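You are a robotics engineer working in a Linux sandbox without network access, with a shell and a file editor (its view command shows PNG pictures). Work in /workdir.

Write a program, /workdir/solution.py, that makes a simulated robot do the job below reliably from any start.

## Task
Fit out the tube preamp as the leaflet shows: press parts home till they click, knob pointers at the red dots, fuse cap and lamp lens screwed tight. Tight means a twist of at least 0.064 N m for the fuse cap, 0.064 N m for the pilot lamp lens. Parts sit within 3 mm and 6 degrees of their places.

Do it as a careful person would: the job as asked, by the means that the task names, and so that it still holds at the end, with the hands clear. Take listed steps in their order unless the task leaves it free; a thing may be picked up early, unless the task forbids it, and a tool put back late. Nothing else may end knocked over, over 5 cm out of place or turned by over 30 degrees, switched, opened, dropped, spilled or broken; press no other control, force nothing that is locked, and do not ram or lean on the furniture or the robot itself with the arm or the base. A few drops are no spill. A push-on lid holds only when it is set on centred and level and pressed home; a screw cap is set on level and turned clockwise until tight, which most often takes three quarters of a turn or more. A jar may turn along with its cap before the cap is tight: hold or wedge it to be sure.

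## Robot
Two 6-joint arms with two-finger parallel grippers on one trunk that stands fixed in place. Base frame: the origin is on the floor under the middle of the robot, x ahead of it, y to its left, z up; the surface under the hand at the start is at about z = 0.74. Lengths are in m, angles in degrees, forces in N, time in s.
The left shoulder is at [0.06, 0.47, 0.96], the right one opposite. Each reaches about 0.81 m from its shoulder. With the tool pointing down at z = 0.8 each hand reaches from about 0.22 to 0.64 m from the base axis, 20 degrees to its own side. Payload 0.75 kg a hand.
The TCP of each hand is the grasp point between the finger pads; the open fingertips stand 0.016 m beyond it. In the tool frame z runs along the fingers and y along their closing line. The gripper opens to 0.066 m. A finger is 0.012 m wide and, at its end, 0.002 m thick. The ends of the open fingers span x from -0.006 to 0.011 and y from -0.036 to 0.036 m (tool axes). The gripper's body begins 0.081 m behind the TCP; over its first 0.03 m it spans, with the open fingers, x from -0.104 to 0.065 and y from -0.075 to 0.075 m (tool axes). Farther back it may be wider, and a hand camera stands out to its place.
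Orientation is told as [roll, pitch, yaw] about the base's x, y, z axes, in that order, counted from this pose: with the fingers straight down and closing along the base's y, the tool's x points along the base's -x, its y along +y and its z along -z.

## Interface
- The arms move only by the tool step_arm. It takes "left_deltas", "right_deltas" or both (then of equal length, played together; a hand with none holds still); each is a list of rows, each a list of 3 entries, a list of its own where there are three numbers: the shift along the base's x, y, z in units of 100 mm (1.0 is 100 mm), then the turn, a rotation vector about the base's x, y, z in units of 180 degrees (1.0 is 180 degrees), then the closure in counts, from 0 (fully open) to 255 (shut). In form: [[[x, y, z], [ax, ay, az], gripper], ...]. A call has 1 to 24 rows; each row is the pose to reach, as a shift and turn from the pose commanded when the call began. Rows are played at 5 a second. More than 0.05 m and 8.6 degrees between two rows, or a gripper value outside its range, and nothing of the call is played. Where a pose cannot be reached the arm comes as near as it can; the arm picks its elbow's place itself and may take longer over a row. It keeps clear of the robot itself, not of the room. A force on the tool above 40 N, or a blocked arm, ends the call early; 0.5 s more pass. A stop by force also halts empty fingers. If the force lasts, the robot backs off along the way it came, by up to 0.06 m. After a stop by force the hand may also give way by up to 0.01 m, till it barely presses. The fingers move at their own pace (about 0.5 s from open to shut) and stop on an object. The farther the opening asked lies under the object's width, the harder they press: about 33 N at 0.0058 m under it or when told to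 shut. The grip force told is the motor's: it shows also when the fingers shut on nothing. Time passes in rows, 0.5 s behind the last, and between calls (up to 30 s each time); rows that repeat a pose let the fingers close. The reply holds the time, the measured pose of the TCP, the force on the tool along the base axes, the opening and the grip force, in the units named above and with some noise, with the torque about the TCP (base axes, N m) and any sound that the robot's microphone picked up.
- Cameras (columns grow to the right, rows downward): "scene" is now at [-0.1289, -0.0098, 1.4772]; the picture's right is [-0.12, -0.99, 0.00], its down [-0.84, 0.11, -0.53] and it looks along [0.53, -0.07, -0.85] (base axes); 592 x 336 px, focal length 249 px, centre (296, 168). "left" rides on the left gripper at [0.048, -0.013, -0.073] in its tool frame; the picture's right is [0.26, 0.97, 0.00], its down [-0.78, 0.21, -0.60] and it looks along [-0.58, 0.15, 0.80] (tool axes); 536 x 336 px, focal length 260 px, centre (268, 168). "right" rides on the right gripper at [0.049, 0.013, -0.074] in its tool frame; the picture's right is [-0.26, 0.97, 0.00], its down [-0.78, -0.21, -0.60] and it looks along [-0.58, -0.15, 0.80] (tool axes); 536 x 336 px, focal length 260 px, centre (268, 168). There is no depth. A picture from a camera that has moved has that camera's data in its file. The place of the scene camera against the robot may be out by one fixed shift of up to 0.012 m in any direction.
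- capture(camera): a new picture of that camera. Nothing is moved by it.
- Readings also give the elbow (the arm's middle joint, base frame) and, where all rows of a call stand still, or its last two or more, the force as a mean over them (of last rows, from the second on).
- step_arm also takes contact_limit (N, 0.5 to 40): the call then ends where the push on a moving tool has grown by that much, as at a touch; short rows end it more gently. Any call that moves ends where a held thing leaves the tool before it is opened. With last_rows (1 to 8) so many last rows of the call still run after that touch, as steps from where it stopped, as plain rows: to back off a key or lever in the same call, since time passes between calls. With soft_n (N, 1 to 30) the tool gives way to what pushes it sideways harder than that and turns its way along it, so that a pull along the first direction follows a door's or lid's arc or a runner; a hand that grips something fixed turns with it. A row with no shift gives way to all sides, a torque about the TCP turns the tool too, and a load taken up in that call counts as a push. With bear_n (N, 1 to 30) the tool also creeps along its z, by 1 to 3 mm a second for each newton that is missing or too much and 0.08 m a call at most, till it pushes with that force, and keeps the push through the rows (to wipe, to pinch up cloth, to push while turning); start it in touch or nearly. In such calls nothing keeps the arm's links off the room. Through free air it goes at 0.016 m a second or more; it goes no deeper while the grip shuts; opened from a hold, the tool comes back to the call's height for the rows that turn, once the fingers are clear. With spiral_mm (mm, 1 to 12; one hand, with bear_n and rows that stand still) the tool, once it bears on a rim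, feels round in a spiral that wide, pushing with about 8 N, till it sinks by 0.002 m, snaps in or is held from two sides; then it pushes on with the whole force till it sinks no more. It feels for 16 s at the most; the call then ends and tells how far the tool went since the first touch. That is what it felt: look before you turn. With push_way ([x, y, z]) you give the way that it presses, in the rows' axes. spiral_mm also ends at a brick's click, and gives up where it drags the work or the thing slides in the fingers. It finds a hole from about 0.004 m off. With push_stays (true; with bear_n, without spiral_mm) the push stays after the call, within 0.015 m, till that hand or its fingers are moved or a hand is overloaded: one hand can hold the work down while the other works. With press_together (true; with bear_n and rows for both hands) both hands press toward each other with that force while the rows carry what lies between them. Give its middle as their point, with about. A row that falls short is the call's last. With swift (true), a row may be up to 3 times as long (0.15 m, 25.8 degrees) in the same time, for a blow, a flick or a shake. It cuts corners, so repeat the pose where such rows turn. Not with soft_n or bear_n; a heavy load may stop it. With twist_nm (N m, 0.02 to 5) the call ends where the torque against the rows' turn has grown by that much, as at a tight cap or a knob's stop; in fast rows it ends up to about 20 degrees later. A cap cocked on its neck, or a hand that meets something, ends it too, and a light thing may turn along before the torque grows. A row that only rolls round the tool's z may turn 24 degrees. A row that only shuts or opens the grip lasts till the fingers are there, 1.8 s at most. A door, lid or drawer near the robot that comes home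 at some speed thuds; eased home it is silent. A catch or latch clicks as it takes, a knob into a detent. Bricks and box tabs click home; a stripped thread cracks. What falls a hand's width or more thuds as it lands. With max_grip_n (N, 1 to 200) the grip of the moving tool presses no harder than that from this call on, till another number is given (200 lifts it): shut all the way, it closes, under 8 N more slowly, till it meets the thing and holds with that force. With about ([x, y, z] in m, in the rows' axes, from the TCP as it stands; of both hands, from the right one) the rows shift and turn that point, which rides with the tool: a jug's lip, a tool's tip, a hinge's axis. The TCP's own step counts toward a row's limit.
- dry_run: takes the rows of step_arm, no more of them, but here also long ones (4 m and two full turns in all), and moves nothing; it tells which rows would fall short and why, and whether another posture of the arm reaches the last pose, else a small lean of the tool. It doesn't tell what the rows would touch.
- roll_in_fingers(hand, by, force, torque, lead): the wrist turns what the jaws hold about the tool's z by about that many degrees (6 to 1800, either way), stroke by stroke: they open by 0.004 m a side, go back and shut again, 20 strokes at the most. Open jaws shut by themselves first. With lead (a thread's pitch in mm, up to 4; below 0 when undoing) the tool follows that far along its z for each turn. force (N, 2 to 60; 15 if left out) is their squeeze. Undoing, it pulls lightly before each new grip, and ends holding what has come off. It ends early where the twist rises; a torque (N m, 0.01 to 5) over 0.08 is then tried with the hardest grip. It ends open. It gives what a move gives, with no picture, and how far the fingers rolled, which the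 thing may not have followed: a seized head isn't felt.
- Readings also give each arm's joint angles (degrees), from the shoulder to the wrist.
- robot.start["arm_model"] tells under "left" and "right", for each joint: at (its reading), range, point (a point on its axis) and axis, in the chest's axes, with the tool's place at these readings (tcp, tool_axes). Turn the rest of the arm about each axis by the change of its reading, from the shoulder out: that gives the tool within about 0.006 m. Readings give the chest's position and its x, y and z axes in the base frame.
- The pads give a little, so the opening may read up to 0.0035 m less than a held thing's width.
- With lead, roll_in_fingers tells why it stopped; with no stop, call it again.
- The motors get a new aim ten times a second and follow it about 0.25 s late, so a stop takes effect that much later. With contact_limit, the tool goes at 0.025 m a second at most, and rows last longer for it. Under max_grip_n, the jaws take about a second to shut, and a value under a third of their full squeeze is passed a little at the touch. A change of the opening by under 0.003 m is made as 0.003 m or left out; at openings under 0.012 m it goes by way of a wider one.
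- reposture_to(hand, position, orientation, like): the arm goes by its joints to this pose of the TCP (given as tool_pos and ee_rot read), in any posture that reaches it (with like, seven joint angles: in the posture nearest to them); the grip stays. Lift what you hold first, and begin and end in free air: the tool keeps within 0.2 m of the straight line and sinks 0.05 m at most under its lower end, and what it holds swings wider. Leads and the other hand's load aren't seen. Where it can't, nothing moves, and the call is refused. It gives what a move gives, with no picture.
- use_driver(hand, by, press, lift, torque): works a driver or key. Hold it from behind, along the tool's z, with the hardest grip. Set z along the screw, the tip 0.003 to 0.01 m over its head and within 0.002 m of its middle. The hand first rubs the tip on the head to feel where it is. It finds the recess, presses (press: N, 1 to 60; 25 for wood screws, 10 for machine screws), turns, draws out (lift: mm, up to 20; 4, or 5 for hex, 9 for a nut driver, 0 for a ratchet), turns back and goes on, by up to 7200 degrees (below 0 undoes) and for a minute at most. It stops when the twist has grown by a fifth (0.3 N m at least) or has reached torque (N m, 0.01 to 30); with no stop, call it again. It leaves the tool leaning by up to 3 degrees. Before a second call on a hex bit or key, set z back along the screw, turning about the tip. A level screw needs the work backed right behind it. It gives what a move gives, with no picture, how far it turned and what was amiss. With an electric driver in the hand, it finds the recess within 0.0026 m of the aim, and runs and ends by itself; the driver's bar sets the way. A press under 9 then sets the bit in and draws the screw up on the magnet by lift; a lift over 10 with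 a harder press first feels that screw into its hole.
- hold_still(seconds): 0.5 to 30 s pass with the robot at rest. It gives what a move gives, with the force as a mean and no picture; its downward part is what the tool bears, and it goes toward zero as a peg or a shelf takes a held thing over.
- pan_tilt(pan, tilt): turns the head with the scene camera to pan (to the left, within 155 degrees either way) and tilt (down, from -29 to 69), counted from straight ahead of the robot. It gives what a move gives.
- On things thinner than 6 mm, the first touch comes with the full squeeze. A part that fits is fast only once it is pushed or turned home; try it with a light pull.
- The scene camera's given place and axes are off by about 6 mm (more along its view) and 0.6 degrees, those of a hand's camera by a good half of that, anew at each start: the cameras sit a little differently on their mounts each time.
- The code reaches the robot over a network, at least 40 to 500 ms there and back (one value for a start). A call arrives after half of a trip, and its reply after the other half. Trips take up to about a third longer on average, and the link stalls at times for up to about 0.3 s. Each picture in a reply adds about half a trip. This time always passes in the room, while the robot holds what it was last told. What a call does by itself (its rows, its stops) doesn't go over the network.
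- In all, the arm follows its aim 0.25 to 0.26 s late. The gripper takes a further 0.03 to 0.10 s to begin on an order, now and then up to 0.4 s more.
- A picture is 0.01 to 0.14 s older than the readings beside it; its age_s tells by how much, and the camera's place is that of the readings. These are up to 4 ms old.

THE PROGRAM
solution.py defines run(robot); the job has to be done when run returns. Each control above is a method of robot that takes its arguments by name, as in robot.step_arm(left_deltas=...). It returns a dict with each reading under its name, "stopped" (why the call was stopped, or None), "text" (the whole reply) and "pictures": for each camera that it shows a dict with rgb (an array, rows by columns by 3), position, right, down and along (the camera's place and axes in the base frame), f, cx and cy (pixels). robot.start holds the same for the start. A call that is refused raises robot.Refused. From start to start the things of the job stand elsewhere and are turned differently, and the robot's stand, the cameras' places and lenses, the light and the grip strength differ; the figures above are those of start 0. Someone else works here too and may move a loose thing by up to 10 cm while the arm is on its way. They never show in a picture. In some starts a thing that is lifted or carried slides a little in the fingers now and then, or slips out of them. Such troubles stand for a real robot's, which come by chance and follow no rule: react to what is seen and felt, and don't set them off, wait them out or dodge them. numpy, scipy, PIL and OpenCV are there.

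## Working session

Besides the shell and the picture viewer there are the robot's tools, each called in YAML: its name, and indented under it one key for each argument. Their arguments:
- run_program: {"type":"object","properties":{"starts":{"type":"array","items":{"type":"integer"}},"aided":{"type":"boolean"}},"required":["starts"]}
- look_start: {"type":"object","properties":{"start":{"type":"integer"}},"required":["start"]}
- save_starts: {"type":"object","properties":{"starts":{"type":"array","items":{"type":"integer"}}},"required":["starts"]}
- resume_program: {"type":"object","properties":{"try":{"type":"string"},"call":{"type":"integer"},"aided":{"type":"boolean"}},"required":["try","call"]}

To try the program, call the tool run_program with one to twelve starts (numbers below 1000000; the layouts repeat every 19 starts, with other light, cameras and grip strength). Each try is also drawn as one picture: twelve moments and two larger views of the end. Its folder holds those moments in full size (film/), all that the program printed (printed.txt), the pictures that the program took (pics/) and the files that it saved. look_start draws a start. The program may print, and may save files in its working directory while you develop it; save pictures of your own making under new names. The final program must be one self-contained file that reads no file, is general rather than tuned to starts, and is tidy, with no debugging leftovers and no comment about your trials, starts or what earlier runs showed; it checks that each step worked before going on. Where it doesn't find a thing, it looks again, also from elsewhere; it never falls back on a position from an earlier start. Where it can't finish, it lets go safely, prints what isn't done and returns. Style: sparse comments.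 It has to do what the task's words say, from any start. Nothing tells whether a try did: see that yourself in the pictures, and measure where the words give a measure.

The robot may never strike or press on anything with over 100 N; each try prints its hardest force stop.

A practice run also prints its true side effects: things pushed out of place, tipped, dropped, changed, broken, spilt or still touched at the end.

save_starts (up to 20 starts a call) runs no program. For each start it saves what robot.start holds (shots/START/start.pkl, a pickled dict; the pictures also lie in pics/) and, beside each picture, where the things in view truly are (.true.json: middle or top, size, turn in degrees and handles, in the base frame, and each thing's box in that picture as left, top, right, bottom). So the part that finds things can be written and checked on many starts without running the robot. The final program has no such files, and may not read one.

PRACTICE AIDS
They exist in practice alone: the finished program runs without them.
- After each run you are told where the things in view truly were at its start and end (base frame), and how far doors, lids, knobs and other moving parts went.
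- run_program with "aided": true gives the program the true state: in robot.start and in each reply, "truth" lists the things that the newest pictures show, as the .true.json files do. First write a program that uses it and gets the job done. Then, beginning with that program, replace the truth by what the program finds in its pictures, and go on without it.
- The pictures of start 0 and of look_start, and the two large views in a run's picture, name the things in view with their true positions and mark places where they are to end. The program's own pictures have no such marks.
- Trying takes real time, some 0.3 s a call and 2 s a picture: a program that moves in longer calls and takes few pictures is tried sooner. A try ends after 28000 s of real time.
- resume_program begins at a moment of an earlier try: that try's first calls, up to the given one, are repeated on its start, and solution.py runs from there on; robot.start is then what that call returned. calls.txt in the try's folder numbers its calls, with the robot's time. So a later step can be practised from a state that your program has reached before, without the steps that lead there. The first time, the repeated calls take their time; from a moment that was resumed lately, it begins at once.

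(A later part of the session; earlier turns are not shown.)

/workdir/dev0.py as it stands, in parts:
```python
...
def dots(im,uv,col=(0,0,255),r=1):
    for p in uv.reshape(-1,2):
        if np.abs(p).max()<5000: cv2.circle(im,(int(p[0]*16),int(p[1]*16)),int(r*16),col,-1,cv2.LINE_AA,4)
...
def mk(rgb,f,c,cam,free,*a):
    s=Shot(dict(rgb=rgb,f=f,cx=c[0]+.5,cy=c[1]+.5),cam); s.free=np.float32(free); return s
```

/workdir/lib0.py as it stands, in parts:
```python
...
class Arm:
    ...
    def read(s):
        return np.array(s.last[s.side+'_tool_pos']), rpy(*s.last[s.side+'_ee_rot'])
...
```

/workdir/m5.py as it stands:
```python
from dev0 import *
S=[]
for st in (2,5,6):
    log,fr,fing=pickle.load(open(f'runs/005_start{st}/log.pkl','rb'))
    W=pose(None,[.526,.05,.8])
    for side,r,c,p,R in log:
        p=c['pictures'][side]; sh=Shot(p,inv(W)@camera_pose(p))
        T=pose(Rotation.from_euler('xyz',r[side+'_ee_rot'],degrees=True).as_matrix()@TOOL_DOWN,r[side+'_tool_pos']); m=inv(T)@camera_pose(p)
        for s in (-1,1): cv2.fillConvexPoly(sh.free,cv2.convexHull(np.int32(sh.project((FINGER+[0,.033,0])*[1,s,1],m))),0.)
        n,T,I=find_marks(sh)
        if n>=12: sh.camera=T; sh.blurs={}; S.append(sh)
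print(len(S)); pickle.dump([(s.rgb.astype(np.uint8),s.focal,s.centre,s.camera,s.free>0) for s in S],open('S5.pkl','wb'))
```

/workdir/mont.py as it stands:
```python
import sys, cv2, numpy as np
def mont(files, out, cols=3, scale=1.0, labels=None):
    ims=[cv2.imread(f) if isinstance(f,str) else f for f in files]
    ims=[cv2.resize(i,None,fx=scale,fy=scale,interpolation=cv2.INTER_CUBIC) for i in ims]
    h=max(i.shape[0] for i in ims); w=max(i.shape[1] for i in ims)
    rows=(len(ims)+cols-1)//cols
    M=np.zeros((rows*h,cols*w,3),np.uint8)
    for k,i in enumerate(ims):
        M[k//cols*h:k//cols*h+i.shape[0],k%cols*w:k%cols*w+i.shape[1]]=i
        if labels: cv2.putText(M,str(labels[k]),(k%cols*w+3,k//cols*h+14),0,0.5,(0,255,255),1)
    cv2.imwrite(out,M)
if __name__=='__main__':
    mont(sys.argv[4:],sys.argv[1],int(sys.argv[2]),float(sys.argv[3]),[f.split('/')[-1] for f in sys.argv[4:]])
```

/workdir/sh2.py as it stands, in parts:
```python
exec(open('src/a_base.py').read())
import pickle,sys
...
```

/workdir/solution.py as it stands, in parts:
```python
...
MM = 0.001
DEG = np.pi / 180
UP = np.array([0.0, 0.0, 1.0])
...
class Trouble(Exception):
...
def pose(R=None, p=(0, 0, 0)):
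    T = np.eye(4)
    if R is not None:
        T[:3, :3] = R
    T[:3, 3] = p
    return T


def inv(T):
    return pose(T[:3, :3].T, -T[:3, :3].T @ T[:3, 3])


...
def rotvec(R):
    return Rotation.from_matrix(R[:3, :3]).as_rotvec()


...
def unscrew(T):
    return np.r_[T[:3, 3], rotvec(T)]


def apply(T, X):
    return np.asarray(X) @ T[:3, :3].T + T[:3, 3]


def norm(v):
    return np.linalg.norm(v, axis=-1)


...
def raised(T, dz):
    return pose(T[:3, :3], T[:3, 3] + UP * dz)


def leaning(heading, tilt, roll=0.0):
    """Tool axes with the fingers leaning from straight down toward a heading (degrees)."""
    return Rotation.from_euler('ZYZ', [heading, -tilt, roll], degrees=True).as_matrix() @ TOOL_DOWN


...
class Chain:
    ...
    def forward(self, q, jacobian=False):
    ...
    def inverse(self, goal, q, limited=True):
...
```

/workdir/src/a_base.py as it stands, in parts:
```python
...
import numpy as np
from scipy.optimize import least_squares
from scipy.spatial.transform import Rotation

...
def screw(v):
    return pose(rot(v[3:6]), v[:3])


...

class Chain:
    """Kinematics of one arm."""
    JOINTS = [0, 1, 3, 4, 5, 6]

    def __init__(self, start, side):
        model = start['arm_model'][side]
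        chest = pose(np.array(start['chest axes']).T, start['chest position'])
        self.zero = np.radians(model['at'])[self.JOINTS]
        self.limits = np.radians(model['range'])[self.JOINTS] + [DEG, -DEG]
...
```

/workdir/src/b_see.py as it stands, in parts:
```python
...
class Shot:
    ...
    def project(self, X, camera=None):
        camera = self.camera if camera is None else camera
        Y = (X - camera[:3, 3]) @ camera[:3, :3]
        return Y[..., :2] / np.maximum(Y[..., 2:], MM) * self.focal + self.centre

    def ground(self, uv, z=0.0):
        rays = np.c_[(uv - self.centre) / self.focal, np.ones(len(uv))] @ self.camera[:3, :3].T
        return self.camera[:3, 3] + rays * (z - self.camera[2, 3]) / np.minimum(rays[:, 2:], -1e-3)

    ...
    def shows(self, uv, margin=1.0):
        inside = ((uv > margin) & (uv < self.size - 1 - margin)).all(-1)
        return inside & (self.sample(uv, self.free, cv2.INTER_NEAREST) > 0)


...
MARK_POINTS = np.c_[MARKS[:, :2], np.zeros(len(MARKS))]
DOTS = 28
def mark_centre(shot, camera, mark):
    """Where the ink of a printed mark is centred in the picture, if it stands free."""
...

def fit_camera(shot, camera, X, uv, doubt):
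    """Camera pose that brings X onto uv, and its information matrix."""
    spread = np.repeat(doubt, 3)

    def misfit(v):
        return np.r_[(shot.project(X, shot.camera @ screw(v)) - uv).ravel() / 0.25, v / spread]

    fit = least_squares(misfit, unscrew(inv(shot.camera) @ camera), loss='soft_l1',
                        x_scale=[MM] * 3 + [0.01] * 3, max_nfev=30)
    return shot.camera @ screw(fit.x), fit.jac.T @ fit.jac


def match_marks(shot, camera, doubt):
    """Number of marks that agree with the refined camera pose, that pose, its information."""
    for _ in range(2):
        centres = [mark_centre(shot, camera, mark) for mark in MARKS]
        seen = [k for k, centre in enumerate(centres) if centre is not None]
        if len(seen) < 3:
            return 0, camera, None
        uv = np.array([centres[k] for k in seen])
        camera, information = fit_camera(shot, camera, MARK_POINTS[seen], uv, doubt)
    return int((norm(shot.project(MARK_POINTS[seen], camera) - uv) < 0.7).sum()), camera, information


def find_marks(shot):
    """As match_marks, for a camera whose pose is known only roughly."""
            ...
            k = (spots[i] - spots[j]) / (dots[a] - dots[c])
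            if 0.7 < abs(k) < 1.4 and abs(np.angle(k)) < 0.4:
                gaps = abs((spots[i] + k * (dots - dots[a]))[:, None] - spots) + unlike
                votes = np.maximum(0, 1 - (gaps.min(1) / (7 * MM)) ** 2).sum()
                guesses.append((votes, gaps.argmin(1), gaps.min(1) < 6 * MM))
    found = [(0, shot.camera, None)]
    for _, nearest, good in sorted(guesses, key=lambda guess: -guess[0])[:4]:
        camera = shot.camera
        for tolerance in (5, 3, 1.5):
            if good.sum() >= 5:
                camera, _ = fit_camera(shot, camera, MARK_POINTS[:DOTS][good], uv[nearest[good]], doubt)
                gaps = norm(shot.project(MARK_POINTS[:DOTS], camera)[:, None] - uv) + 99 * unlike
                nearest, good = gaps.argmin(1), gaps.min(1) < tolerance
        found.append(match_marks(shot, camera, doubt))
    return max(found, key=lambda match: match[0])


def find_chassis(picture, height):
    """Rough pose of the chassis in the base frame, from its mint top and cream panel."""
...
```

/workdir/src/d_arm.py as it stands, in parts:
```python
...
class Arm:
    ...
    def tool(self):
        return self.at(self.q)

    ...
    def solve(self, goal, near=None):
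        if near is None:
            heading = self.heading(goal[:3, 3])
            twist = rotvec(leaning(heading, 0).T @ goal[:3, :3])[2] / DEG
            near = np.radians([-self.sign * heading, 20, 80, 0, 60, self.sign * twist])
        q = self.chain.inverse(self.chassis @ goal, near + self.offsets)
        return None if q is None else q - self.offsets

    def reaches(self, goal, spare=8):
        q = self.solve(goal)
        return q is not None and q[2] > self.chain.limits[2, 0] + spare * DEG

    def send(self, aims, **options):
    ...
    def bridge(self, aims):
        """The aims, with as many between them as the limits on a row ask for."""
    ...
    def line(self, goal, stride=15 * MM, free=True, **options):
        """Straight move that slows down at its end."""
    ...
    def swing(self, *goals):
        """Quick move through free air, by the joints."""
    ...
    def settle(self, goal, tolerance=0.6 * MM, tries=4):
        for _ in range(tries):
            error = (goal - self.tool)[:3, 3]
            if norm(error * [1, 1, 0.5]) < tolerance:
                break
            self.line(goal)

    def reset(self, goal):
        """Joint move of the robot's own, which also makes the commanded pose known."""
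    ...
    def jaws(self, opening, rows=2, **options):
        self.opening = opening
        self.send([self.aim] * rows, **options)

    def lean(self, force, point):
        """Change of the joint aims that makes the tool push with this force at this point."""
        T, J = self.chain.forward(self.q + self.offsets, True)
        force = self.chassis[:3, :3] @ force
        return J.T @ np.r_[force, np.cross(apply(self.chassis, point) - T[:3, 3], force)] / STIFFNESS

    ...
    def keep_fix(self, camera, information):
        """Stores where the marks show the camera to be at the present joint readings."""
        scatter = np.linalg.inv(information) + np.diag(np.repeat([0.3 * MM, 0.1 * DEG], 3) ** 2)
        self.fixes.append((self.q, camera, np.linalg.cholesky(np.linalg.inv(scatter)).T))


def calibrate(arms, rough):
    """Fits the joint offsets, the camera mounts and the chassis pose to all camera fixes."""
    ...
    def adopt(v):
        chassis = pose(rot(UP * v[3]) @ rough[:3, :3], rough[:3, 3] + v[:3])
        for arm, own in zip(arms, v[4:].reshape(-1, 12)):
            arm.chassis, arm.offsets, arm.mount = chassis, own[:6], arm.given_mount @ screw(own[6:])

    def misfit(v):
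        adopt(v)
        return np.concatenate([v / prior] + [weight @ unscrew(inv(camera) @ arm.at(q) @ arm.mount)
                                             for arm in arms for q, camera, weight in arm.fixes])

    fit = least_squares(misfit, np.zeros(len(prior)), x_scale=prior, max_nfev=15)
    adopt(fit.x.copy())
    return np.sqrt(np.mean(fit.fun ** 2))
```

```bash
cd /workdir; cat > src/e_cell.py <<'E'


# ---------------------------------------------------------------- the work place

TOP_HEIGHT = 0.802
# Views of the printed marks: fingertip place in mm, then heading, tilt and roll in degrees.
SURVEY = {
    'left': [((-50, 70, 130), -30, 40, -90), ((-40, 150, 100), 30, 40, -135), ((-150, 190, 90), -15, 0, -90),
             ((-80, 190, 80), 15, 0, -45), ((10, 0, 110), 0, 25, 135), ((-120, 10, 120), 15, 40, 0)],
    'right': [((-100, -60, 130), -30, 40, 90), ((10, -110, 160), 30, 40, 45), ((-70, -120, 100), 30, 5, 45),
              ((-130, -130, 110), 30, 40, -90), ((-80, 30, 80), -30, 40, 0), ((-140, -90, 90), -15, 0, 0)]}


class Cell:
    """Both arms, and where the chassis stands between them."""

    def __init__(self, robot):
        self.robot = robot
        self.rough = self.sight_chassis()
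        self.arms = self.left, self.right = [Arm(robot, side, self.rough) for side in ('left', 'right')]

    def sight_chassis(self):
        score, chassis = find_chassis(self.robot.start['pictures']['scene'], TOP_HEIGHT)
        for pan in (0, 25, -25):
            if score < 0.45:
                self.robot.pan_tilt(pan=pan, tilt=50)
                score, chassis = find_chassis(self.robot.capture(camera='scene')['pictures']['scene'], TOP_HEIGHT)
        if score < 0.35:
            raise Trouble('the chassis was not found')
        return chassis

    def other(self, arm):
        return self.right if arm is self.left else self.left

    def rest_pose(self, arm):
        point = apply(inv(arm.chassis), [0.38, 0.29 * arm.sign, 0.98])
        return pose(leaning(arm.heading(point), 15), point)

    def survey(self):
        """Calibrates each arm against the marks printed on the chassis."""
        for arm in self.arms:
            arm.reset(self.rest_pose(arm))
        for arm in self.arms:
            for attempt, (point, turn, tilt, roll) in enumerate(SURVEY[arm.side] * 2):
                if attempt >= 6 and len(arm.fixes) >= 5:
                    break
                point = MM * np.array(point) + UP * 0.02 * (attempt >= 6)
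                view = pose(leaning(arm.heading(point) + turn, tilt, roll), point)
                if not arm.reaches(view, 2):
                    continue
                arm.swing(view)
                count, camera, information = find_marks(arm.look())
                if count >= 10:
                    arm.keep_fix(camera, information)
                    misfit = calibrate(self.arms, self.rough)
            if len(arm.fixes) < 3 or misfit > 3:
                raise Trouble(f'the {arm.side} camera could not make out the chassis')
            arm.swing(self.rest_pose(arm))

    def watch_pose(self, arm, target, distance=0.26, rise=30, turn=0):
        """Pose from which this arm's camera sees the target between its open fingers."""
        heading = arm.heading(target) + turn
        R = leaning(heading, 72 - rise)
        way = leaning(heading, 90 - rise)[:, 2]
        return pose(R, target - distance * way - R @ arm.mount[:3, 3])

    def aligned_look(self, arm):
        """A picture whose camera pose is corrected by the marks that it shows."""
        shot = arm.look()
        count, camera, _ = match_marks(shot, shot.camera, (1.0 * MM, 0.3 * DEG))
        if count >= 4:
            shot.camera = camera
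        return shot
E
cat > devrec.py <<'E'


# ---- dev recorder
import pickle, traceback
np.set_printoptions(precision=1, suppress=True, linewidth=220)
REC = dict(shots=[], tag='', truth=None, t=0)
_look, _note = Arm.look, Arm.note
def look(self):
    s = _look(self); REC['shots'].append((s, dict(tag=REC['tag'], side=self.side, model=s.camera.copy(), tool=self.tool, width=self.width, t=REC['t'], chassis=self.chassis, truth=REC['truth']))); return s
def note(self, reply):
    n = len(self.heard); _note(self, reply); REC['t'] = reply['time_s']
    h = self.heard[n:].strip()
    if h or self.stopped: print('   [%.0f %s %s] %s | %s' % (REC['t'], self.side, REC['tag'], self.stopped or '', h[:300]))
Arm.look, Arm.note = look, note
class Spy:
    def __init__(s, r): s._r = r
    def __getattr__(s, k):
        a = getattr(s._r, k)
        if k != 'capture': return a
        def f(**kw):
            r = a(**kw); REC['truth'] = r.get('truth'); return r
        return f
def dump():
    pickle.dump([(s.rgb.astype(np.uint8), s.focal, s.centre, s.camera, s.free > 0, i) for s, i in REC['shots']], open('shots.pkl', 'wb'))
def truth_near(arm, p, d=.04):
    o = []
    for t in REC['truth'] or []:
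        c = apply(inv(arm.chassis), t['centre'])
        if norm(c - p) < d: o.append('%s %s yaw %.0f tilt %s' % (t['name'], c * 1000, t['yaw'] + 90 - rotvec(arm.chassis)[2] / DEG, t['tilt']))
    return o
def state(arm, ref=None):
    T = arm.tool
    s = 'F%s T%s w%.1f' % (arm.force, arm.torque * 10, arm.width * 1000)
    if ref is None: return '%s %s' % (T[:3, 3] * 1000, s)
    return 'd%s r%s %s' % ((T - ref)[:3, 3] * 1000, rotvec(T @ inv(ref)) / DEG, s)
_run = run
def run(robot):
    try: _run(Spy(robot))
    except Exception: print(traceback.format_exc())
    finally: dump()
E
cat > exp3.py <<'E'

def plan(arm, pts):
    h = np.mean([arm.heading(p) for p in pts])
    for t in range(0, 50, 3):
        R = leaning(h, t)
        if all(arm.reaches(pose(R, p), 10) for p in pts): print('tilt', t, 'heading', h); return R
    raise Trouble('no reach')

def press(arm, force, point, rows=4):
    base = arm.q + arm.trim + PLAY * arm.drag
    goal = base + arm.lean(-UP * force, point)
    arm.send(arm.bridge(list(np.linspace(arm.aim, goal, rows + 1)[1:]) + [goal]))

def relax(arm):
    arm.send(arm.bridge([(arm.aim + arm.q + arm.trim) / 2, arm.q + arm.trim]))
    arm.drag = np.zeros(6)

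def one(c, arm, name, src, dst, grip, dia, entry, seat, lift, forces=(8, 16, 24), off=(0, 0), tilt=None, show=True, screwit=False, squeeze=200):
    obs = c.other(arm); src = np.array(src) * MM; dst = np.array([dst[0] + off[0], dst[1] + off[1], seat]) * MM
    g = UP * grip * MM; up = lambda p, z: np.r_[p[:2], z * MM]
    R = plan(arm, [src + g, up(src, lift) + g, dst + g, up(dst, lift) + g])
    G = pose(R, src + g); print('=====', name)
    REC['tag'] = name + ':pre'
    arm.opening = OPEN
    arm.swing(pose(R, up(src, 95)))
    back = G @ pose(None, (0, 0, -0.03))
    arm.line(raised(back, .02)); arm.look()
    arm.opening = min(OPEN, dia * MM + .02)
    arm.line(back); arm.look(); print('truth', truth_near(arm, src + g / 2))
    arm.line(raised(G, .003), 8 * MM); print(state(arm, G)); arm.line(G); print(state(arm, G)); arm.settle(G); print(state(arm, G))
    REC['tag'] = name + ':at'; arm.look()
    arm.jaws(0, 3, max_grip_n=squeeze); print('shut', state(arm, G)); REC['tag'] = name + ':shut'; arm.look()
    held = inv(arm.tool) @ pose(None, src)
    at = lambda p: pose(None, p) @ inv(held)
    arm.line(at(src + UP * .015), 4 * MM); print('lift', state(arm, at(src + UP * .015)))
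    arm.line(at(up(src, lift))); REC['tag'] = name + ':lift'; arm.look(); print('truth', truth_near(arm, up(src, lift) + g / 2))
    if show:
        P = np.array([-.03, .02 * arm.sign - .03, .1]); S = pose(leaning(arm.heading(P), 45), P + g)
        arm.swing(raised(at(up(src, lift)), .0) if 0 else pose(leaning(arm.heading(src), 40), up(src, 120) + g * .5), S); foot = (arm.tool @ held)[:3, 3]
        obs.swing(c.watch_pose(obs, foot, .22, 12)); REC['tag'] = name + ':show'; obs.look(); arm.look(); print('foot', foot * 1000, truth_near(arm, foot, .06))
        obs.swing(c.rest_pose(obs))
    arm.swing(at(up(dst, lift)))
    obs.swing(c.watch_pose(obs, up(dst, entry)))
    for h in (12, 8, 5, 3, 2):
        T = at(up(dst, entry + h)); arm.line(T, 5 * MM); print('h', h, state(arm, T))
    arm.settle(T, .4 * MM); print('settled', state(arm, T))
    REC['tag'] = name + ':hover'; c.aligned_look(arm); c.aligned_look(obs); print('truth', truth_near(arm, up(dst, entry) + g / 2))
    E = at(dst)
    for z in np.arange(entry, seat - 3, -3 if entry - seat < 20 else -10):
        q = arm.solve(at(up(dst, z)), arm.q); prev = arm.solve(at(up(dst, z + 1)), arm.q)
        arm.send(arm.bridge([q + arm.trim + PLAY * arm.drag] * 2)); print('z', z, state(arm, E))
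    REC['tag'] = name + ':down'; c.aligned_look(arm); c.aligned_look(obs); print('truth', truth_near(arm, dst + g / 2))
    for f in forces:
        arm.heard = ''
        press(arm, f, (arm.tool @ held)[:3, 3]); print('push', f, state(arm, E))
        if 'click' in arm.heard: break
    REC['tag'] = name + ':pushed'; c.aligned_look(arm); c.aligned_look(obs); print('truth', truth_near(arm, dst + g / 2))
    relax(arm); print('relaxed', state(arm, E))
    if screwit:
        for k in range(3):
            r = c.robot.roll_in_fingers(hand=arm.side, by=360, force=15, torque=0.08, lead=1); arm.note(r); print('rolled', state(arm, E))
            REC['tag'] = name + ':rolled'; c.aligned_look(obs); print('truth', truth_near(arm, dst + g / 2))
            if 'twist' in arm.heard: break
        arm.aim = arm.q + arm.trim
    arm.jaws(min(OPEN, dia * MM + .014), max_grip_n=200); print('open', state(arm, E))
    arm.line(raised(arm.tool @ pose(None, (0, 0, -.03)), .015)); REC['tag'] = name + ':after'; c.aligned_look(arm); c.aligned_look(obs); print('truth', truth_near(arm, dst + g / 2))
    obs.swing(c.rest_pose(obs))
    arm.swing(pose(leaning(arm.heading(dst), 35), up(arm.tool[:3, 3], 130))); arm.reset(c.rest_pose(arm))

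def run(robot):
    c = Cell(robot); c.survey()
    print('chassis', c.left.chassis[:3, 3] * 1000, rotvec(c.left.chassis) / DEG, 'misfit', calibrate(c.arms, c.rough), REC['t'])
    for a in c.arms: print(len(a.fixes), a.offsets / DEG, unscrew(inv(a.given_mount) @ a.mount) * np.repeat([1000, 57.3], 3))
    L, R = c.arms
    mode = int(round(robot.start['left_tool_pos'][0] * 1e4))
    print('mode', mode)
    if mode == 4580 or abs(mode - 4580) < 6:
        one(c, L, 'rect', (153, 268, -43), (62, -22), 50, 32, 8, 1, 35)
        one(c, L, 'xfmr', (90, 230, -43), (62, 50), 42, 36, 8, 1, 35)
        one(c, L, 'tube', (20, 235, -43), (2, -22), 34, 21, 8, 1, 35)
        one(c, R, 'shield', (88, -215, -50), (2, -22), 45, 25, 60, 1, 75)
    else:
        one(c, R, 'knob', (-50, -275, -50), (-62, -30), 21, 26, 12, 3, 45)
        one(c, R, 'fuse', (-50, -335, -50), (-58, -131), 40, 6, 20, -2, 40, forces=(4, 8), squeeze=12)
        one(c, R, 'cap', (15, -335, -50), (-58, -131), 25, 21, 28, 14, 45, forces=(5,), screwit=True)
        one(c, R, 'lens', (88, -335, -50), (-58, -83), 20, 20, 14, 4, 55, forces=(5,), screwit=True)
E
cat > mk.sh <<'E'
#!/bin/bash
cd /workdir; cat src/[a-y]_*.py "$@" > solution.py; python3 -c "import ast;ast.parse(open('solution.py').read())"; wc -l solution.py
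E
chmod +x mk.sh; ./mk.sh exp3.py devrec.py
cat > fake.py <<'E'
"""kinematic stand-in for the robot: checks row limits and runs the motion code offline"""
import pickle,numpy as np
def make(G,k=2):
    class Fake:
        class Refused(Exception): pass
        def __init__(s):
            s.start=pickle.load(open(f'/workdir/shots/{k}/start.pkl','rb')); s.K={x:G['Chain'](s.start,x) for x in('left','right')}
            s.q={x:s.K[x].zero.copy() for x in s.K}; s.w={x:.066 for x in s.K}; s.t=0; s.n=0; s.trace=[]
        def reply(s):
            r=dict(time_s=s.t,text='',stopped=None); s.n+=1
            for x in s.K:
                q=s.q[x]+np.radians([0,1.1,.5,0,.1,0]); T=s.K[x].forward(q)
                r.update({x+'_tool_pos':T[:3,3],x+'_ee_rot':G['Rotation'].from_matrix(T[:3,:3]@G['TOOL_DOWN']).as_euler('xyz',degrees=True),x+'_joint angles':np.degrees(np.insert(q,2,0)),x+'_width':s.w[x],x+'_contact_force':[0,0,0],x+'_torque':[0,0,0]})
            return r
        def step_arm(s,left_deltas=None,right_deltas=None,**kw):
            for x,rows in(('left',left_deltas),('right',right_deltas)):
                if not rows: continue
                assert len(rows)<=24
                T0=P=s.K[x].forward(s.q[x])
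                for d,a,g in rows:
                    T=G['pose'](G['rot'](np.array(a)*np.pi)@T0[:3,:3],T0[:3,3]+np.array(d)/10)
                    assert np.linalg.norm((T-P)[:3,3])<.05 and np.linalg.norm(G['rotvec'](T@G['inv'](P)))<np.radians(8.6) and 0<=g<=255
                    s.q[x]=s.K[x].inverse(T,s.q[x],False); P=T; s.w[x]=.066*(1-g/255); s.trace.append((dict(s.q),dict(s.w)))
                s.t+=.2*len(rows)+.7
            return s.reply()
        def reposture_to(s,hand,position,orientation,like):
            s.q[hand]=np.radians(like)[[0,1,3,4,5,6]]; s.t+=3; return s.reply()
        def roll_in_fingers(s,**k): return s.reply()
        def capture(s,camera): return s.start
    return Fake()
E
cat > t.py <<'E'
import fake
for k in (2,5):
    G={}; exec(compile(open('solution.py').read(),'solution.py','exec'),G)
    def survey(s):
        for a in s.arms:
            a.chassis=s.rough=G['pose'](None,(.529,.05,.802)); a.reset(s.rest_pose(a))
            for p,tu,t,r in G['SURVEY'][a.side]:
                p=G['np'].array(p)/1000; V=G['pose'](G['leaning'](a.heading(p)+tu,t,r),p); assert a.reaches(V,2),p; a.swing(V)
            a.swing(s.rest_pose(a))
    G['Cell'].survey=survey; G['dump']=lambda:0
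    r=fake.make(G,k); G['run'](r); print(r.t,r.n)
E
python3 t.py | grep -v '^[hzp]\|truth\|^d\|^s[eh]\|^open\|^rel\|^lift'
```

```text
738 solution.py
Traceback (most recent call last):
  File "solution.py", line 736, in run
    try: _run(Spy(robot))
         ~~~~^^^^^^^^^^^^
  File "solution.py", line 683, in run
    c = Cell(robot); c.survey()
                     ~~~~~~~~^^
  File "/workdir/t.py", line 8, in survey
    p=G['np'].array(p)/1000; V=G['pose'](G['leaning'](a.heading(p)+tu,t,r),p); assert a.reaches(V,2),p; a.swing(V)
                                                                                      ~~~~~~~~~^^^^^
AssertionError: [-0.1  0.1  0.1]

3 1
Traceback (most recent call last):
  File "solution.py", line 736, in run
    try: _run(Spy(robot))
         ~~~~^^^^^^^^^^^^
  File "solution.py", line 683, in run
    c = Cell(robot); c.survey()
                     ~~~~~~~~^^
  File "/workdir/t.py", line 8, in survey
    p=G['np'].array(p)/1000; V=G['pose'](G['leaning'](a.heading(p)+tu,t,r),p); assert a.reaches(V,2),p; a.swing(V)
                                                                                      ~~~~~~~~~^^^^^
AssertionError: [-0.1  0.1  0.1]

3 1
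```

```bash
cd /workdir; cat > t2.py <<'E'
from dev0 import *
class R: start=pickle.load(open('shots/2/start.pkl','rb'))
for side in SURVEY:
    a=Arm(R,side,pose(None,(.529,.05,.802)))
    for p,tu,t,r in SURVEY[side]:
        p=np.array(p)/1000; V=pose(leaning(a.heading(p)+tu,t,r),p); q=a.solve(V); print(p,q if q is None else q/DEG, a.heading(p))
E
python3 t2.py
```

```text
[-0.05  0.07  0.13] None -39.89290010567423
[-0.04  0.15  0.1 ] None -32.20520925590741
[-0.15  0.19  0.09] None -35.81865861408735
[-0.08  0.19  0.08] [ 30.61  24.71  90.07  -0.03  65.26 -30.04] -30.616239991050616
[0.01 0.   0.11] None -41.26260647369156
[-0.12  0.01  0.12] [ 54.19  19.22 100.45 -30.42  25.15  43.19] -49.61671549586669
[-0.1  -0.06  0.13] [ 58.92  30.03  80.42 -36.06  41.92 -31.01] 51.259427601002464
[ 0.01 -0.11  0.16] [ 33.53  36.79  62.68  29.92  50.79 -95.08] 40.55614750071893
[-0.07 -0.12  0.1 ] [ 44.18  44.17  52.07   2.56  79.49 -76.32] 45.06583691002911
[-0.13 -0.13  0.11] [ 40.    19.36 102.46  46.25  34.12  17.26] 48.99592670688337
[-0.08  0.03  0.08] [ 61.25  51.89  50.28 -30.82  48.23  51.19] 54.72536647803492
[-0.14 -0.09  0.09] [52.58 42.21 57.46  0.01 80.38 14.95] 52.57465363913347
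```

```bash
cd /workdir; sed -i 's/0, 60, self.sign \* twist\])/0, 60, -self.sign * twist])/' src/d_arm.py; python3 t2.py | head -6;  ./mk.sh exp3.py devrec.py; python3 t.py | grep -v '^[hzp]\|truth\|^d\|^s[eh]\|^open\|^rel\|^lift'
```

```text
[-0.05  0.07  0.13] [  31.49   22.29   93.33   40.14   38.18 -154.83] -39.89290010567423
[-0.04  0.15  0.1 ] [ 41.43  18.85 105.56 -49.3   32.49 -58.6 ] -32.20520925590741
[-0.15  0.19  0.09] [  35.82   14.02  104.82   -0.06   61.14 -105.01] -35.81865861408735
[-0.08  0.19  0.08] [ 30.61  24.71  90.07  -0.03  65.26 -30.04] -30.616239991050616
[0.01 0.   0.11] [ 41.26  45.15  51.79   0.03  58.03 134.94] -41.26260647369156
[-0.12  0.01  0.12] [ 54.19  19.22 100.45 -30.42  25.15  43.19] -49.61671549586669
738 solution.py
chassis [529.  50. 802.] [0. 0. 0.] misfit 0.0 64.0
0 [0. 0. 0. 0. 0. 0.] [ 0.  0.  0.  0. -0.  0.]
0 [0. 0. 0. 0. 0. 0.] [ 0.  0.  0.  0. -0. -0.]
mode 4580
tilt 33 heading -26.76689943043669
===== rect
foot [-24.6 -19.2 101.1] []
tilt 18 heading -26.835803749392902
===== xfmr
foot [-17.  -26.7  94.8] []
tilt 18 heading -31.968754224843195
===== tube
foot [-19.8 -23.2  92.6] []
tilt 33 heading 37.64436859489558
===== shield
foot [-25.7 -41.1 100.9] []
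319.30000000000007 179
chassis [529.  50. 802.] [0. 0. 0.] misfit 0.0 64.0
0 [0. 0. 0. 0. 0. 0.] [ 0.  0.  0. -0. -0.  0.]
0 [0. 0. 0. 0. 0. 0.] [ 0.  0.  0. -0. -0. -0.]
mode 4087
tilt 15 heading 40.28817509448172
===== knob
foot [-23.8 -40.   91.1] []
tilt 0 heading 33.60985319765645
===== fuse
foot [-13.2 -28.9  94.9] []
tilt 0 heading 32.1586885433497
===== cap
foot [-20.3 -36.9  90.7] []
rolled d[ 0.1 -1.7 -1.2] r[-0.3  0.1 -0.2] F[0 0 0] T[0 0 0] w0.0
rolled d[ 0.1 -1.7 -1.2] r[-0.3  0.1 -0.2] F[0 0 0] T[0 0 0] w0.0
rolled d[ 0.1 -1.7 -1.2] r[-0.3  0.1 -0.2] F[0 0 0] T[0 0 0] w0.0
tilt 6 heading 32.55301294536048
===== lens
foot [-22.2 -39.5  93.7] []
rolled d[-0.9 -1.3 -2.9] r[-0.2  0.4  0. ] F[0 0 0] T[0 0 0] w0.0
rolled d[-0.9 -1.3 -2.9] r[-0.2  0.4  0. ] F[0 0 0] T[0 0 0] w0.0
rolled d[-0.9 -1.3 -2.9] r[-0.2  0.4  0. ] F[0 0 0] T[0 0 0] w0.0
301.69999999999993 171
```

```bash
cd /workdir; cat >> fake.py <<'E'
def hand(G,w):
    F=G['FINGER']; P=[(F+[0,w/2,0])*[1,s,1] for s in(-1,1)]
    P.append([(x,y,z) for x in np.linspace(-.03,.065,5) for y in np.linspace(-.075,.075,7) for z in (-.081,-.111)])
    P.append([(x,y,z) for x in np.linspace(-.104,-.03,4) for y in (-.03,0,.03) for z in (-.081,-.111)])
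    return np.vstack(P)
def gaps(G,r):
    o=[]
    for q,w in r.trace:
        A,B=[G['apply'](r.K[x].forward(q[x]+np.radians([0,1.1,.5,0,.1,0])),hand(G,w[x])) for x in('left','right')]
        o.append(np.linalg.norm(A[:,None]-B[None],axis=2).min())
    return np.array(o)
E
cat >> t.py <<'E'
    g=fake.gaps(G,r); print('gaps',[int(g[i:i+30].min()*1000) for i in range(0,len(g),30)])
E
python3 t.py | grep gaps
```

```text
gaps [82, 104, 47, 5, 64, 194, 110, 141, 522, 82, 38, 33, 34, 268, 352, 77, 44, 40, 41, 466, 86, 72, 41, 43, 251, 169, 87, 51, 47, 78, 212]
gaps [74, 96, 42, 4, 55, 194, 110, 141, 401, 71, 61, 53, 55, 436, 92, 83, 49, 49, 273, 159, 72, 49, 48, 255, 475, 69, 54, 47, 51]
```

run_program:
  starts: [2,5]
  aided: true

```text
start 2: the program ran to its end; ended at 65 s after 32 calls; force stops 0; side effects: none; picture: runs/008_start2/film.png
truly, at the start (base frame, m): preamp chassis middle [0.529, 0.05, 0.808], turned -90.0 degrees; small vacuum tube middle [0.489, 0.35, 0.788], turned -90.0 degrees; tube shield middle [0.679, -0.165, 0.783], turned -90.0 degrees; small vacuum tube middle [0.489, 0.285, 0.788], turned -90.0 degrees; tube shield middle [0.679, -0.225, 0.783], turned -90.0 degrees; small vacuum tube middle [0.549, 0.35, 0.788], turned -90.0 degrees; tube shield middle [0.617, -0.165, 0.783], turned -90.0 degrees; small vacuum tube middle [0.549, 0.285, 0.788], turned -90.0 degrees; tube shield middle [0.617, -0.225, 0.783], turned -90.0 degrees; input transformer middle [0.619, 0.355, 0.788], turned -90.0 degrees; input transformer middle [0.619, 0.28, 0.788], turned -90.0 degrees; large rectifier tube middle [0.682, 0.318, 0.8], turned -90.0 degrees; gain knob middle [0.544, -0.165, 0.761], turned -90.0 degrees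; level knob middle [0.544, -0.225, 0.761], turned -90.0 degrees; gain knob middle [0.479, -0.165, 0.761], turned -90.0 degrees; level knob middle [0.479, -0.225, 0.761], turned -90.0 degrees
truly, at the end (base frame, m): preamp chassis middle [0.529, 0.05, 0.808], turned -90.0 degrees; ceramic fuse middle [0.479, -0.285, 0.768], turned -90.0 degrees; small vacuum tube middle [0.489, 0.35, 0.788], turned -90.0 degrees; tube shield middle [0.679, -0.165, 0.783], turned -90.0 degrees; small vacuum tube middle [0.489, 0.285, 0.788], turned -90.0 degrees; tube shield middle [0.679, -0.225, 0.783], turned -90.0 degrees; tube shield middle [0.617, -0.165, 0.783], turned -90.0 degrees; tube shield middle [0.617, -0.225, 0.783], turned -90.0 degrees; large rectifier tube middle [0.682, 0.318, 0.8], turned -90.0 degrees; gain knob middle [0.544, -0.165, 0.761], turned -90.0 degrees; level knob middle [0.544, -0.225, 0.761], turned -90.0 degrees; gain knob middle [0.479, -0.165, 0.761], turned -90.0 degrees; level knob middle [0.479, -0.225, 0.761], turned -90.0 degrees; fuse cap middle [0.544, -0.285, 0.764], turned -90.0 degrees; pilot lamp lens middle [0.617, -0.285, 0.762], turned -90.0 degrees; tube preamp work board middle [0.574, 0.05, 0.753], turned -90.0 degrees
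Traceback (most recent call last):
  File "solution.py", line 736, in run
    try: _run(Spy(robot))
         ~~~~^^^^^^^^^^^^
  File "solution.py", line 683, in run
    c = Cell(robot); c.survey()
                     ~~~~~~~~^^
  File "solution.py", line 596, in survey
    raise Trouble(f'the {arm.side} camera could not make out the chassis')
<run_path>.Trouble: the left camera could not make out the chassis

start 5: the program ran to its end; ended at 68 s after 31 calls; force stops 0; side effects: none; picture: runs/008_start5/film.png
truly, at the start (base frame, m): preamp chassis middle [0.529, 0.05, 0.808], turned -90.0 degrees; small vacuum tube middle [0.489, 0.35, 0.788], turned -90.0 degrees; tube shield middle [0.679, -0.165, 0.783], turned -90.0 degrees; small vacuum tube middle [0.489, 0.285, 0.788], turned -90.0 degrees; tube shield middle [0.679, -0.225, 0.783], turned -90.0 degrees; small vacuum tube middle [0.549, 0.35, 0.788], turned -90.0 degrees; tube shield middle [0.617, -0.165, 0.783], turned -90.0 degrees; small vacuum tube middle [0.549, 0.285, 0.788], turned -90.0 degrees; tube shield middle [0.617, -0.225, 0.783], turned -90.0 degrees; input transformer middle [0.619, 0.355, 0.788], turned -90.0 degrees; input transformer middle [0.619, 0.28, 0.788], turned -90.0 degrees; large rectifier tube middle [0.682, 0.318, 0.8], turned -90.0 degrees; gain knob middle [0.544, -0.165, 0.761], turned -90.0 degrees; level knob middle [0.544, -0.225, 0.761], turned -90.0 degrees; gain knob middle [0.479, -0.165, 0.761], turned -90.0 degrees; level knob middle [0.479, -0.225, 0.761], turned -90.0 degrees
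truly, at the end (base frame, m): preamp chassis middle [0.529, 0.05, 0.808], turned -90.0 degrees; ceramic fuse middle [0.479, -0.285, 0.768], turned -90.0 degrees; small vacuum tube middle [0.489, 0.35, 0.788], turned -90.0 degrees; tube shield middle [0.679, -0.165, 0.783], turned -90.0 degrees; small vacuum tube middle [0.489, 0.285, 0.788], turned -90.0 degrees; tube shield middle [0.679, -0.225, 0.783], turned -90.0 degrees; small vacuum tube middle [0.549, 0.35, 0.788], turned -90.0 degrees; tube shield middle [0.617, -0.165, 0.783], turned -90.0 degrees; small vacuum tube middle [0.549, 0.285, 0.788], turned -90.0 degrees; tube shield middle [0.617, -0.225, 0.783], turned -90.0 degrees; input transformer middle [0.619, 0.355, 0.788], turned -90.0 degrees; input transformer middle [0.619, 0.28, 0.788], turned -90.0 degrees; gain knob middle [0.544, -0.165, 0.761], turned -90.0 degrees; level knob middle [0.544, -0.225, 0.761], turned -90.0 degrees; gain knob middle [0.479, -0.165, 0.761], turned -90.0 degrees; level knob middle [0.479, -0.225, 0.761], turned -90.0 degrees
Traceback (most recent call last):
  File "solution.py", line 736, in run
    try: _run(Spy(robot))
         ~~~~^^^^^^^^^^^^
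  File "solution.py", line 683, in run
    c = Cell(robot); c.survey()
                     ~~~~~~~~^^
  File "solution.py", line 596, in survey
    raise Trouble(f'the {arm.side} camera could not make out the chassis')
<run_path>.Trouble: the left camera could not make out the chassis
```

```bash
cd /workdir; cat >> dev0.py <<'E'
def load(run):
    d=glob.glob(f'/workdir/runs/{run}*')[0]; S=[]
    for x in pickle.load(open(d+'/shots.pkl','rb')):
        s=mk(*x); s.__dict__.update(x[5]); S.append(s)
    return S
def bgr(s,mask=False): return np.ascontiguousarray((s.rgb+(mask*60*(1-s.free[...,None])*[0,0,1]))[...,::-1].clip(0,255)).astype(np.uint8)
E
cat > t2.py <<'E'
from dev0 import *
ims=[]
for r in ('008_start2','008_start5'):
    S=load(r)
    for s in S:
        n,c,I=find_marks(s); print(n,unscrew(inv(s.camera)@c)*np.repeat([1000,57.3],3))
        im=bgr(s,1); dots(im,s.project(MARK_POINTS)); ims.append(im)
mont(ims[:6],'v/a.png',3)
E
python3 t2.py
```

```text
0 [ 0.  0.  0.  0. -0.  0.]
0 [ 0.  0.  0.  0. -0.  0.]
0 [ 0.  0.  0.  0. -0.  0.]
0 [ 0.  0.  0.  0.  0. -0.]
0 [0. 0. 0. 0. 0. 0.]
0 [ 0.  0.  0.  0. -0.  0.]
0 [ 0.  0.  0. -0. -0. -0.]
0 [ 0.  0.  0. -0.  0.  0.]
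0 [ 0.  0.  0. -0.  0. -0.]
0 [ 0.  0.  0.  0. -0.  0.]
0 [ 0.  0.  0.  0. -0.  0.]
0 [ 0.  0.  0. -0. -0.  0.]
0 [ 0.  0.  0.  0.  0. -0.]
0 [ 0.  0.  0. -0. -0.  0.]
0 [ 0.  0.  0.  0. -0. -0.]
0 [ 0.  0.  0. -0. -0. -0.]
0 [ 0.  0.  0. -0. -0.  0.]
0 [ 0.  0.  0. -0. -0.  0.]
0 [ 0.  0.  0.  0. -0. -0.]
0 [ 0.  0.  0.  0. -0.  0.]
0 [ 0.  0.  0. -0. -0. -0.]
0 [ 0.  0.  0. -0. -0.  0.]
0 [ 0.  0.  0.  0. -0.  0.]
0 [ 0.  0.  0. -0. -0. -0.]
```

View /workdir/v/a.png

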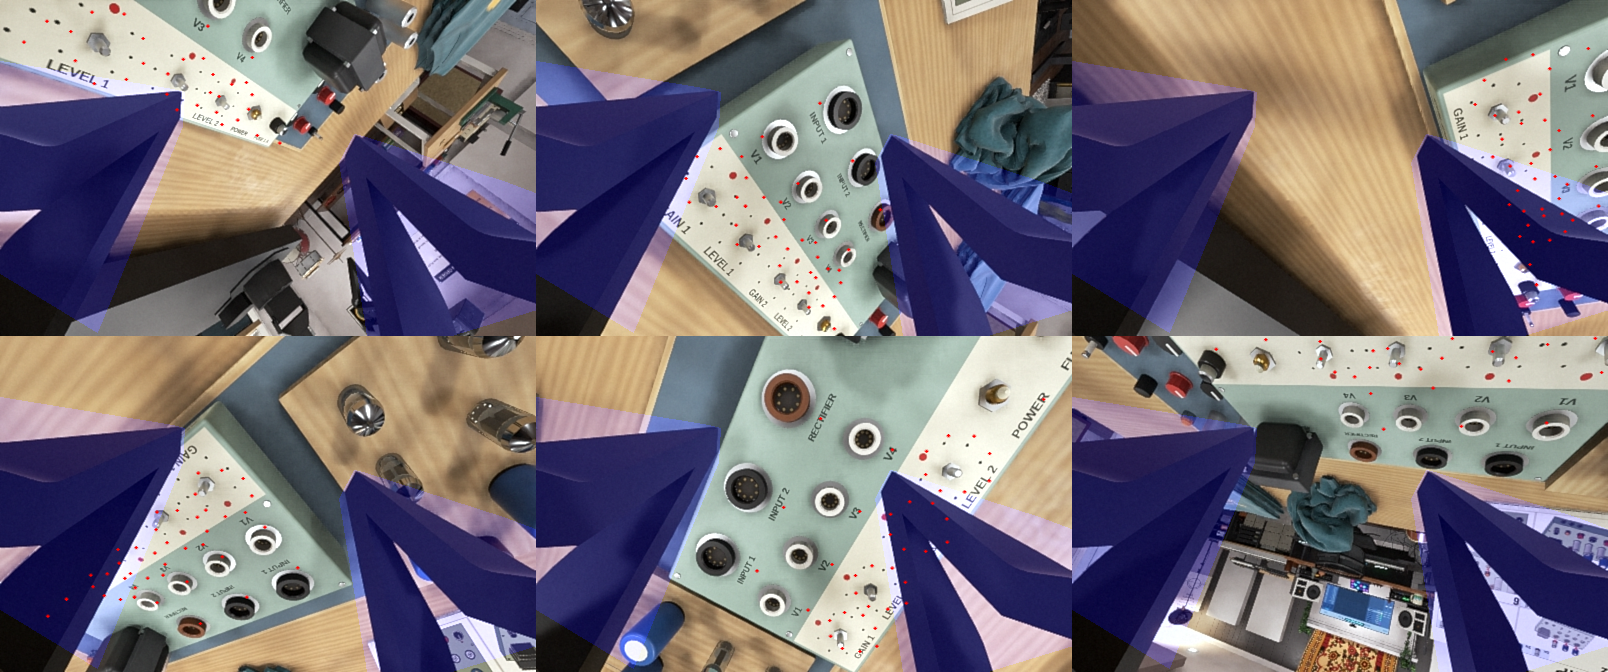

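```bash
cd /workdir; cat > t2.py <<'E'
from dev0 import *
S=load('008_start2')
for shot in S[:6]:
    green = shot.rgb[..., 1]
    paint = cv2.morphologyEx(green, cv2.MORPH_CLOSE, np.ones((21, 21), np.uint8))
    inked = (green < 0.78 * paint) & (paint > 110)
    count, labels, stats, uv = cv2.connectedComponentsWithStats(inked.astype(np.uint8))
    r, g, b = (np.bincount(labels.ravel(), shot.rgb[..., k].ravel(), count) for k in range(3))
    small = stats[:, 2:4].max(1) < 22
    uv, red = uv[small], ((r > 1.5 * g) & (r > 1.5 * b) & (stats[:, 4] > 4))[small]
    print(len(uv),np.c_[uv[red],shot.ground(uv[red])[:,:2]*1000].round().tolist(), shot.chassis[:3,3],shot.camera[:3,3])
E
python3 t2.py
```

```text
130 [[114.0, 8.0, -40.0, 83.0], [192.0, 56.0, -43.0, 29.0], [233.0, 81.0, -45.0, -16.0]] [0.53 0.05 0.8 ] [-0.03  0.14  0.18]
136 [[196.0, 175.0, -54.0, 122.0], [231.0, 221.0, -58.0, 75.0], [261.0, 261.0, -63.0, 22.0]] [0.53 0.05 0.8 ] [-0.07  0.19  0.17]
77 [[461.0, 98.0, -52.0, 113.0], [463.0, 154.0, -58.0, 65.0]] [0.53 0.05 0.8 ] [-0.13  0.23  0.17]
128 [[227.0, 167.0, -55.0, 124.0], [182.0, 196.0, -60.0, 77.0], [140.0, 223.0, -66.0, 24.0]] [0.53 0.05 0.8 ] [-0.12  0.22  0.15]
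118 [[386.0, 120.0, -40.0, -26.0], [347.0, 181.0, -37.0, 24.0], [310.0, 241.0, -35.0, 83.0], [282.0, 286.0, -33.0, 136.0]] [0.53 0.05 0.8 ] [ 0.   -0.02  0.19]
212 [[54.0, 4.0, -108.0, -205.0], [261.0, 40.0, -44.0, -47.0], [326.0, 40.0, -36.0, 3.0], [417.0, 40.0, -26.0, 66.0], [514.0, 40.0, -17.0, 122.0], [533.0, 207.0, 489.0, 355.0]] [0.53 0.05 0.8 ] [-0.2   0.04  0.15]
```

```bash
cd /workdir; cat > t2.py <<'E'
from dev0 import *
import dev0
S=load('008_start2')
mm=match_marks
def m2(shot,camera,doubt):
    print(unscrew(inv(shot.camera)@camera)*np.repeat([1000,57.3],3), sum(mark_centre(shot,camera,m) is not None for m in MARKS), shot.shows(shot.project(MARK_POINTS,camera)).sum()); return mm(shot,camera,doubt)
dev0.match_marks=m2
for shot in S[:2]: print(find_marks(shot)[0])
print(shot.free.dtype,shot.free.mean(),shot.free.shape,shot.size)
E
python3 t2.py
```

```text
[ 0.  0.  0.  0. -0.  0.] 0 27
[ 0.  0.  0.  0. -0.  0.] 0 27
[ 0.  0.  0.  0. -0.  0.] 0 27
[ 0.  0.  0.  0. -0.  0.] 0 27
0
[ 0.  0.  0.  0. -0.  0.] 1 38
[ 0.  0.  0.  0. -0.  0.] 1 38
[ 0.  0.  0.  0. -0.  0.] 1 38
[ 0.  0.  0.  0. -0.  0.] 1 38
0
float32 0.6316798 (336, 536) [536 336]
```

```bash
cd /workdir; python3 - <<'E'
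import re
p='src/a_base.py'; s=open(p).read()
s=s.replace("from scipy.optimize import least_squares\n","")
s=s.replace('''class Chain:''','''def adjust(misfit, doubt, x=None, soft=1.0, rounds=8):
    """Robust least squares for x, which is expected within doubt of zero. Gives x and its information."""
    doubt = np.asarray(doubt, float)
    u = np.zeros(len(doubt)) if x is None else x / doubt
    for _ in range(rounds):
        error = misfit(u * doubt)
        J = np.array([misfit((u + step) * doubt) - error for step in 1e-4 * np.eye(len(u))]).T / 1e-4
        weighted = J.T / (1 + (error / soft) ** 2)
        information = weighted @ J + np.eye(len(u))
        step = np.linalg.solve(information, -weighted @ error - u)
        u = u + step
        if step @ information @ step < 0.01:
            break
    return u * doubt, information / np.outer(doubt, doubt)


class Chain:''')
open(p,'w').write(s)
p='src/b_see.py'; s=open(p).read()
a=s.index('def fit_camera'); b=s.index('def match_marks')
s=s[:a]+'''def fit_camera(shot, camera, X, uv, doubt, soft=2.0):
    """Camera pose that brings X onto uv, and its information matrix."""
    v, information = adjust(lambda v: (shot.project(X, shot.camera @ screw(v)) - uv).ravel() / 0.25,
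                            np.repeat(doubt, 3), unscrew(inv(shot.camera) @ camera), soft)
    return shot.camera @ screw(v), information


'''+s[b:]
s=s.replace('''        for tolerance in (5, 3, 1.5):
            if good.sum() >= 5:
                camera, _ = fit_camera(shot, camera, MARK_POINTS[:DOTS][good], uv[nearest[good]], doubt)
''','''        for soft, tolerance in ((200, 8), (12, 5), (6, 3), (3, 1.5)):
            if good.sum() >= 5:
                camera, _ = fit_camera(shot, camera, MARK_POINTS[:DOTS][good], uv[nearest[good]], doubt, soft)
''')
open(p,'w').write(s)
p='src/d_arm.py'; s=open(p).read()
a=s.index('    def misfit(v):\n        adopt')
s=s[:a]+'''    def misfit(v):
        adopt(v)
        return np.concatenate([weight @ unscrew(inv(camera) @ arm.at(q) @ arm.mount)
                               for arm in arms for q, camera, weight in arm.fixes])

    v, _ = adjust(misfit, prior, soft=1000, rounds=3)
    v, _ = adjust(misfit, prior, v, soft=4)
    return np.sqrt(np.mean(misfit(v) ** 2))
'''
open(p,'w').write(s)
E
cat > t2.py <<'E'
from dev0 import *
import time
for r in ('008_start2','008_start5'):
    S=load(r); t=time.time()
    print([find_marks(s)[0] for s in S],time.time()-t)
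E
python3 t2.py; python3 m5.py
```

```text
[22, 33, 13, 15, 25, 25, 20, 33, 15, 16, 25, 17] 1.3724122047424316
[21, 31, 14, 25, 17, 12, 23, 33, 16, 26, 18, 0] 1.0903894901275635
63
```

```bash
cd /workdir; python3 - <<'E'
p='src/e_cell.py'; s=open(p).read()
s=s.replace("[((-50, 70, 130), -30, 40, -90), ((-40, 150, 100), 30, 40, -135), ((-150, 190, 90), -15, 0, -90),","[((-40, 150, 120), 30, 40, -135), ((-60, 80, 130), -30, 40, -90), ((-140, 180, 100), -15, 0, -90),")
s=s.replace("((-120, 10, 120), 15, 40, 0)","((-130, 15, 110), 15, 35, 0)")
open(p,'w').write(s)
E
./mk.sh exp3.py devrec.py; python3 t.py | grep 'gaps\|Error'
```

```text
748 solution.py
ValueError: need at least one array to concatenate
gaps [103, 101, 37, 4, 154, 207, 110, 189]
ValueError: need at least one array to concatenate
gaps [95, 92, 35, 3, 137, 207, 110, 183]
```

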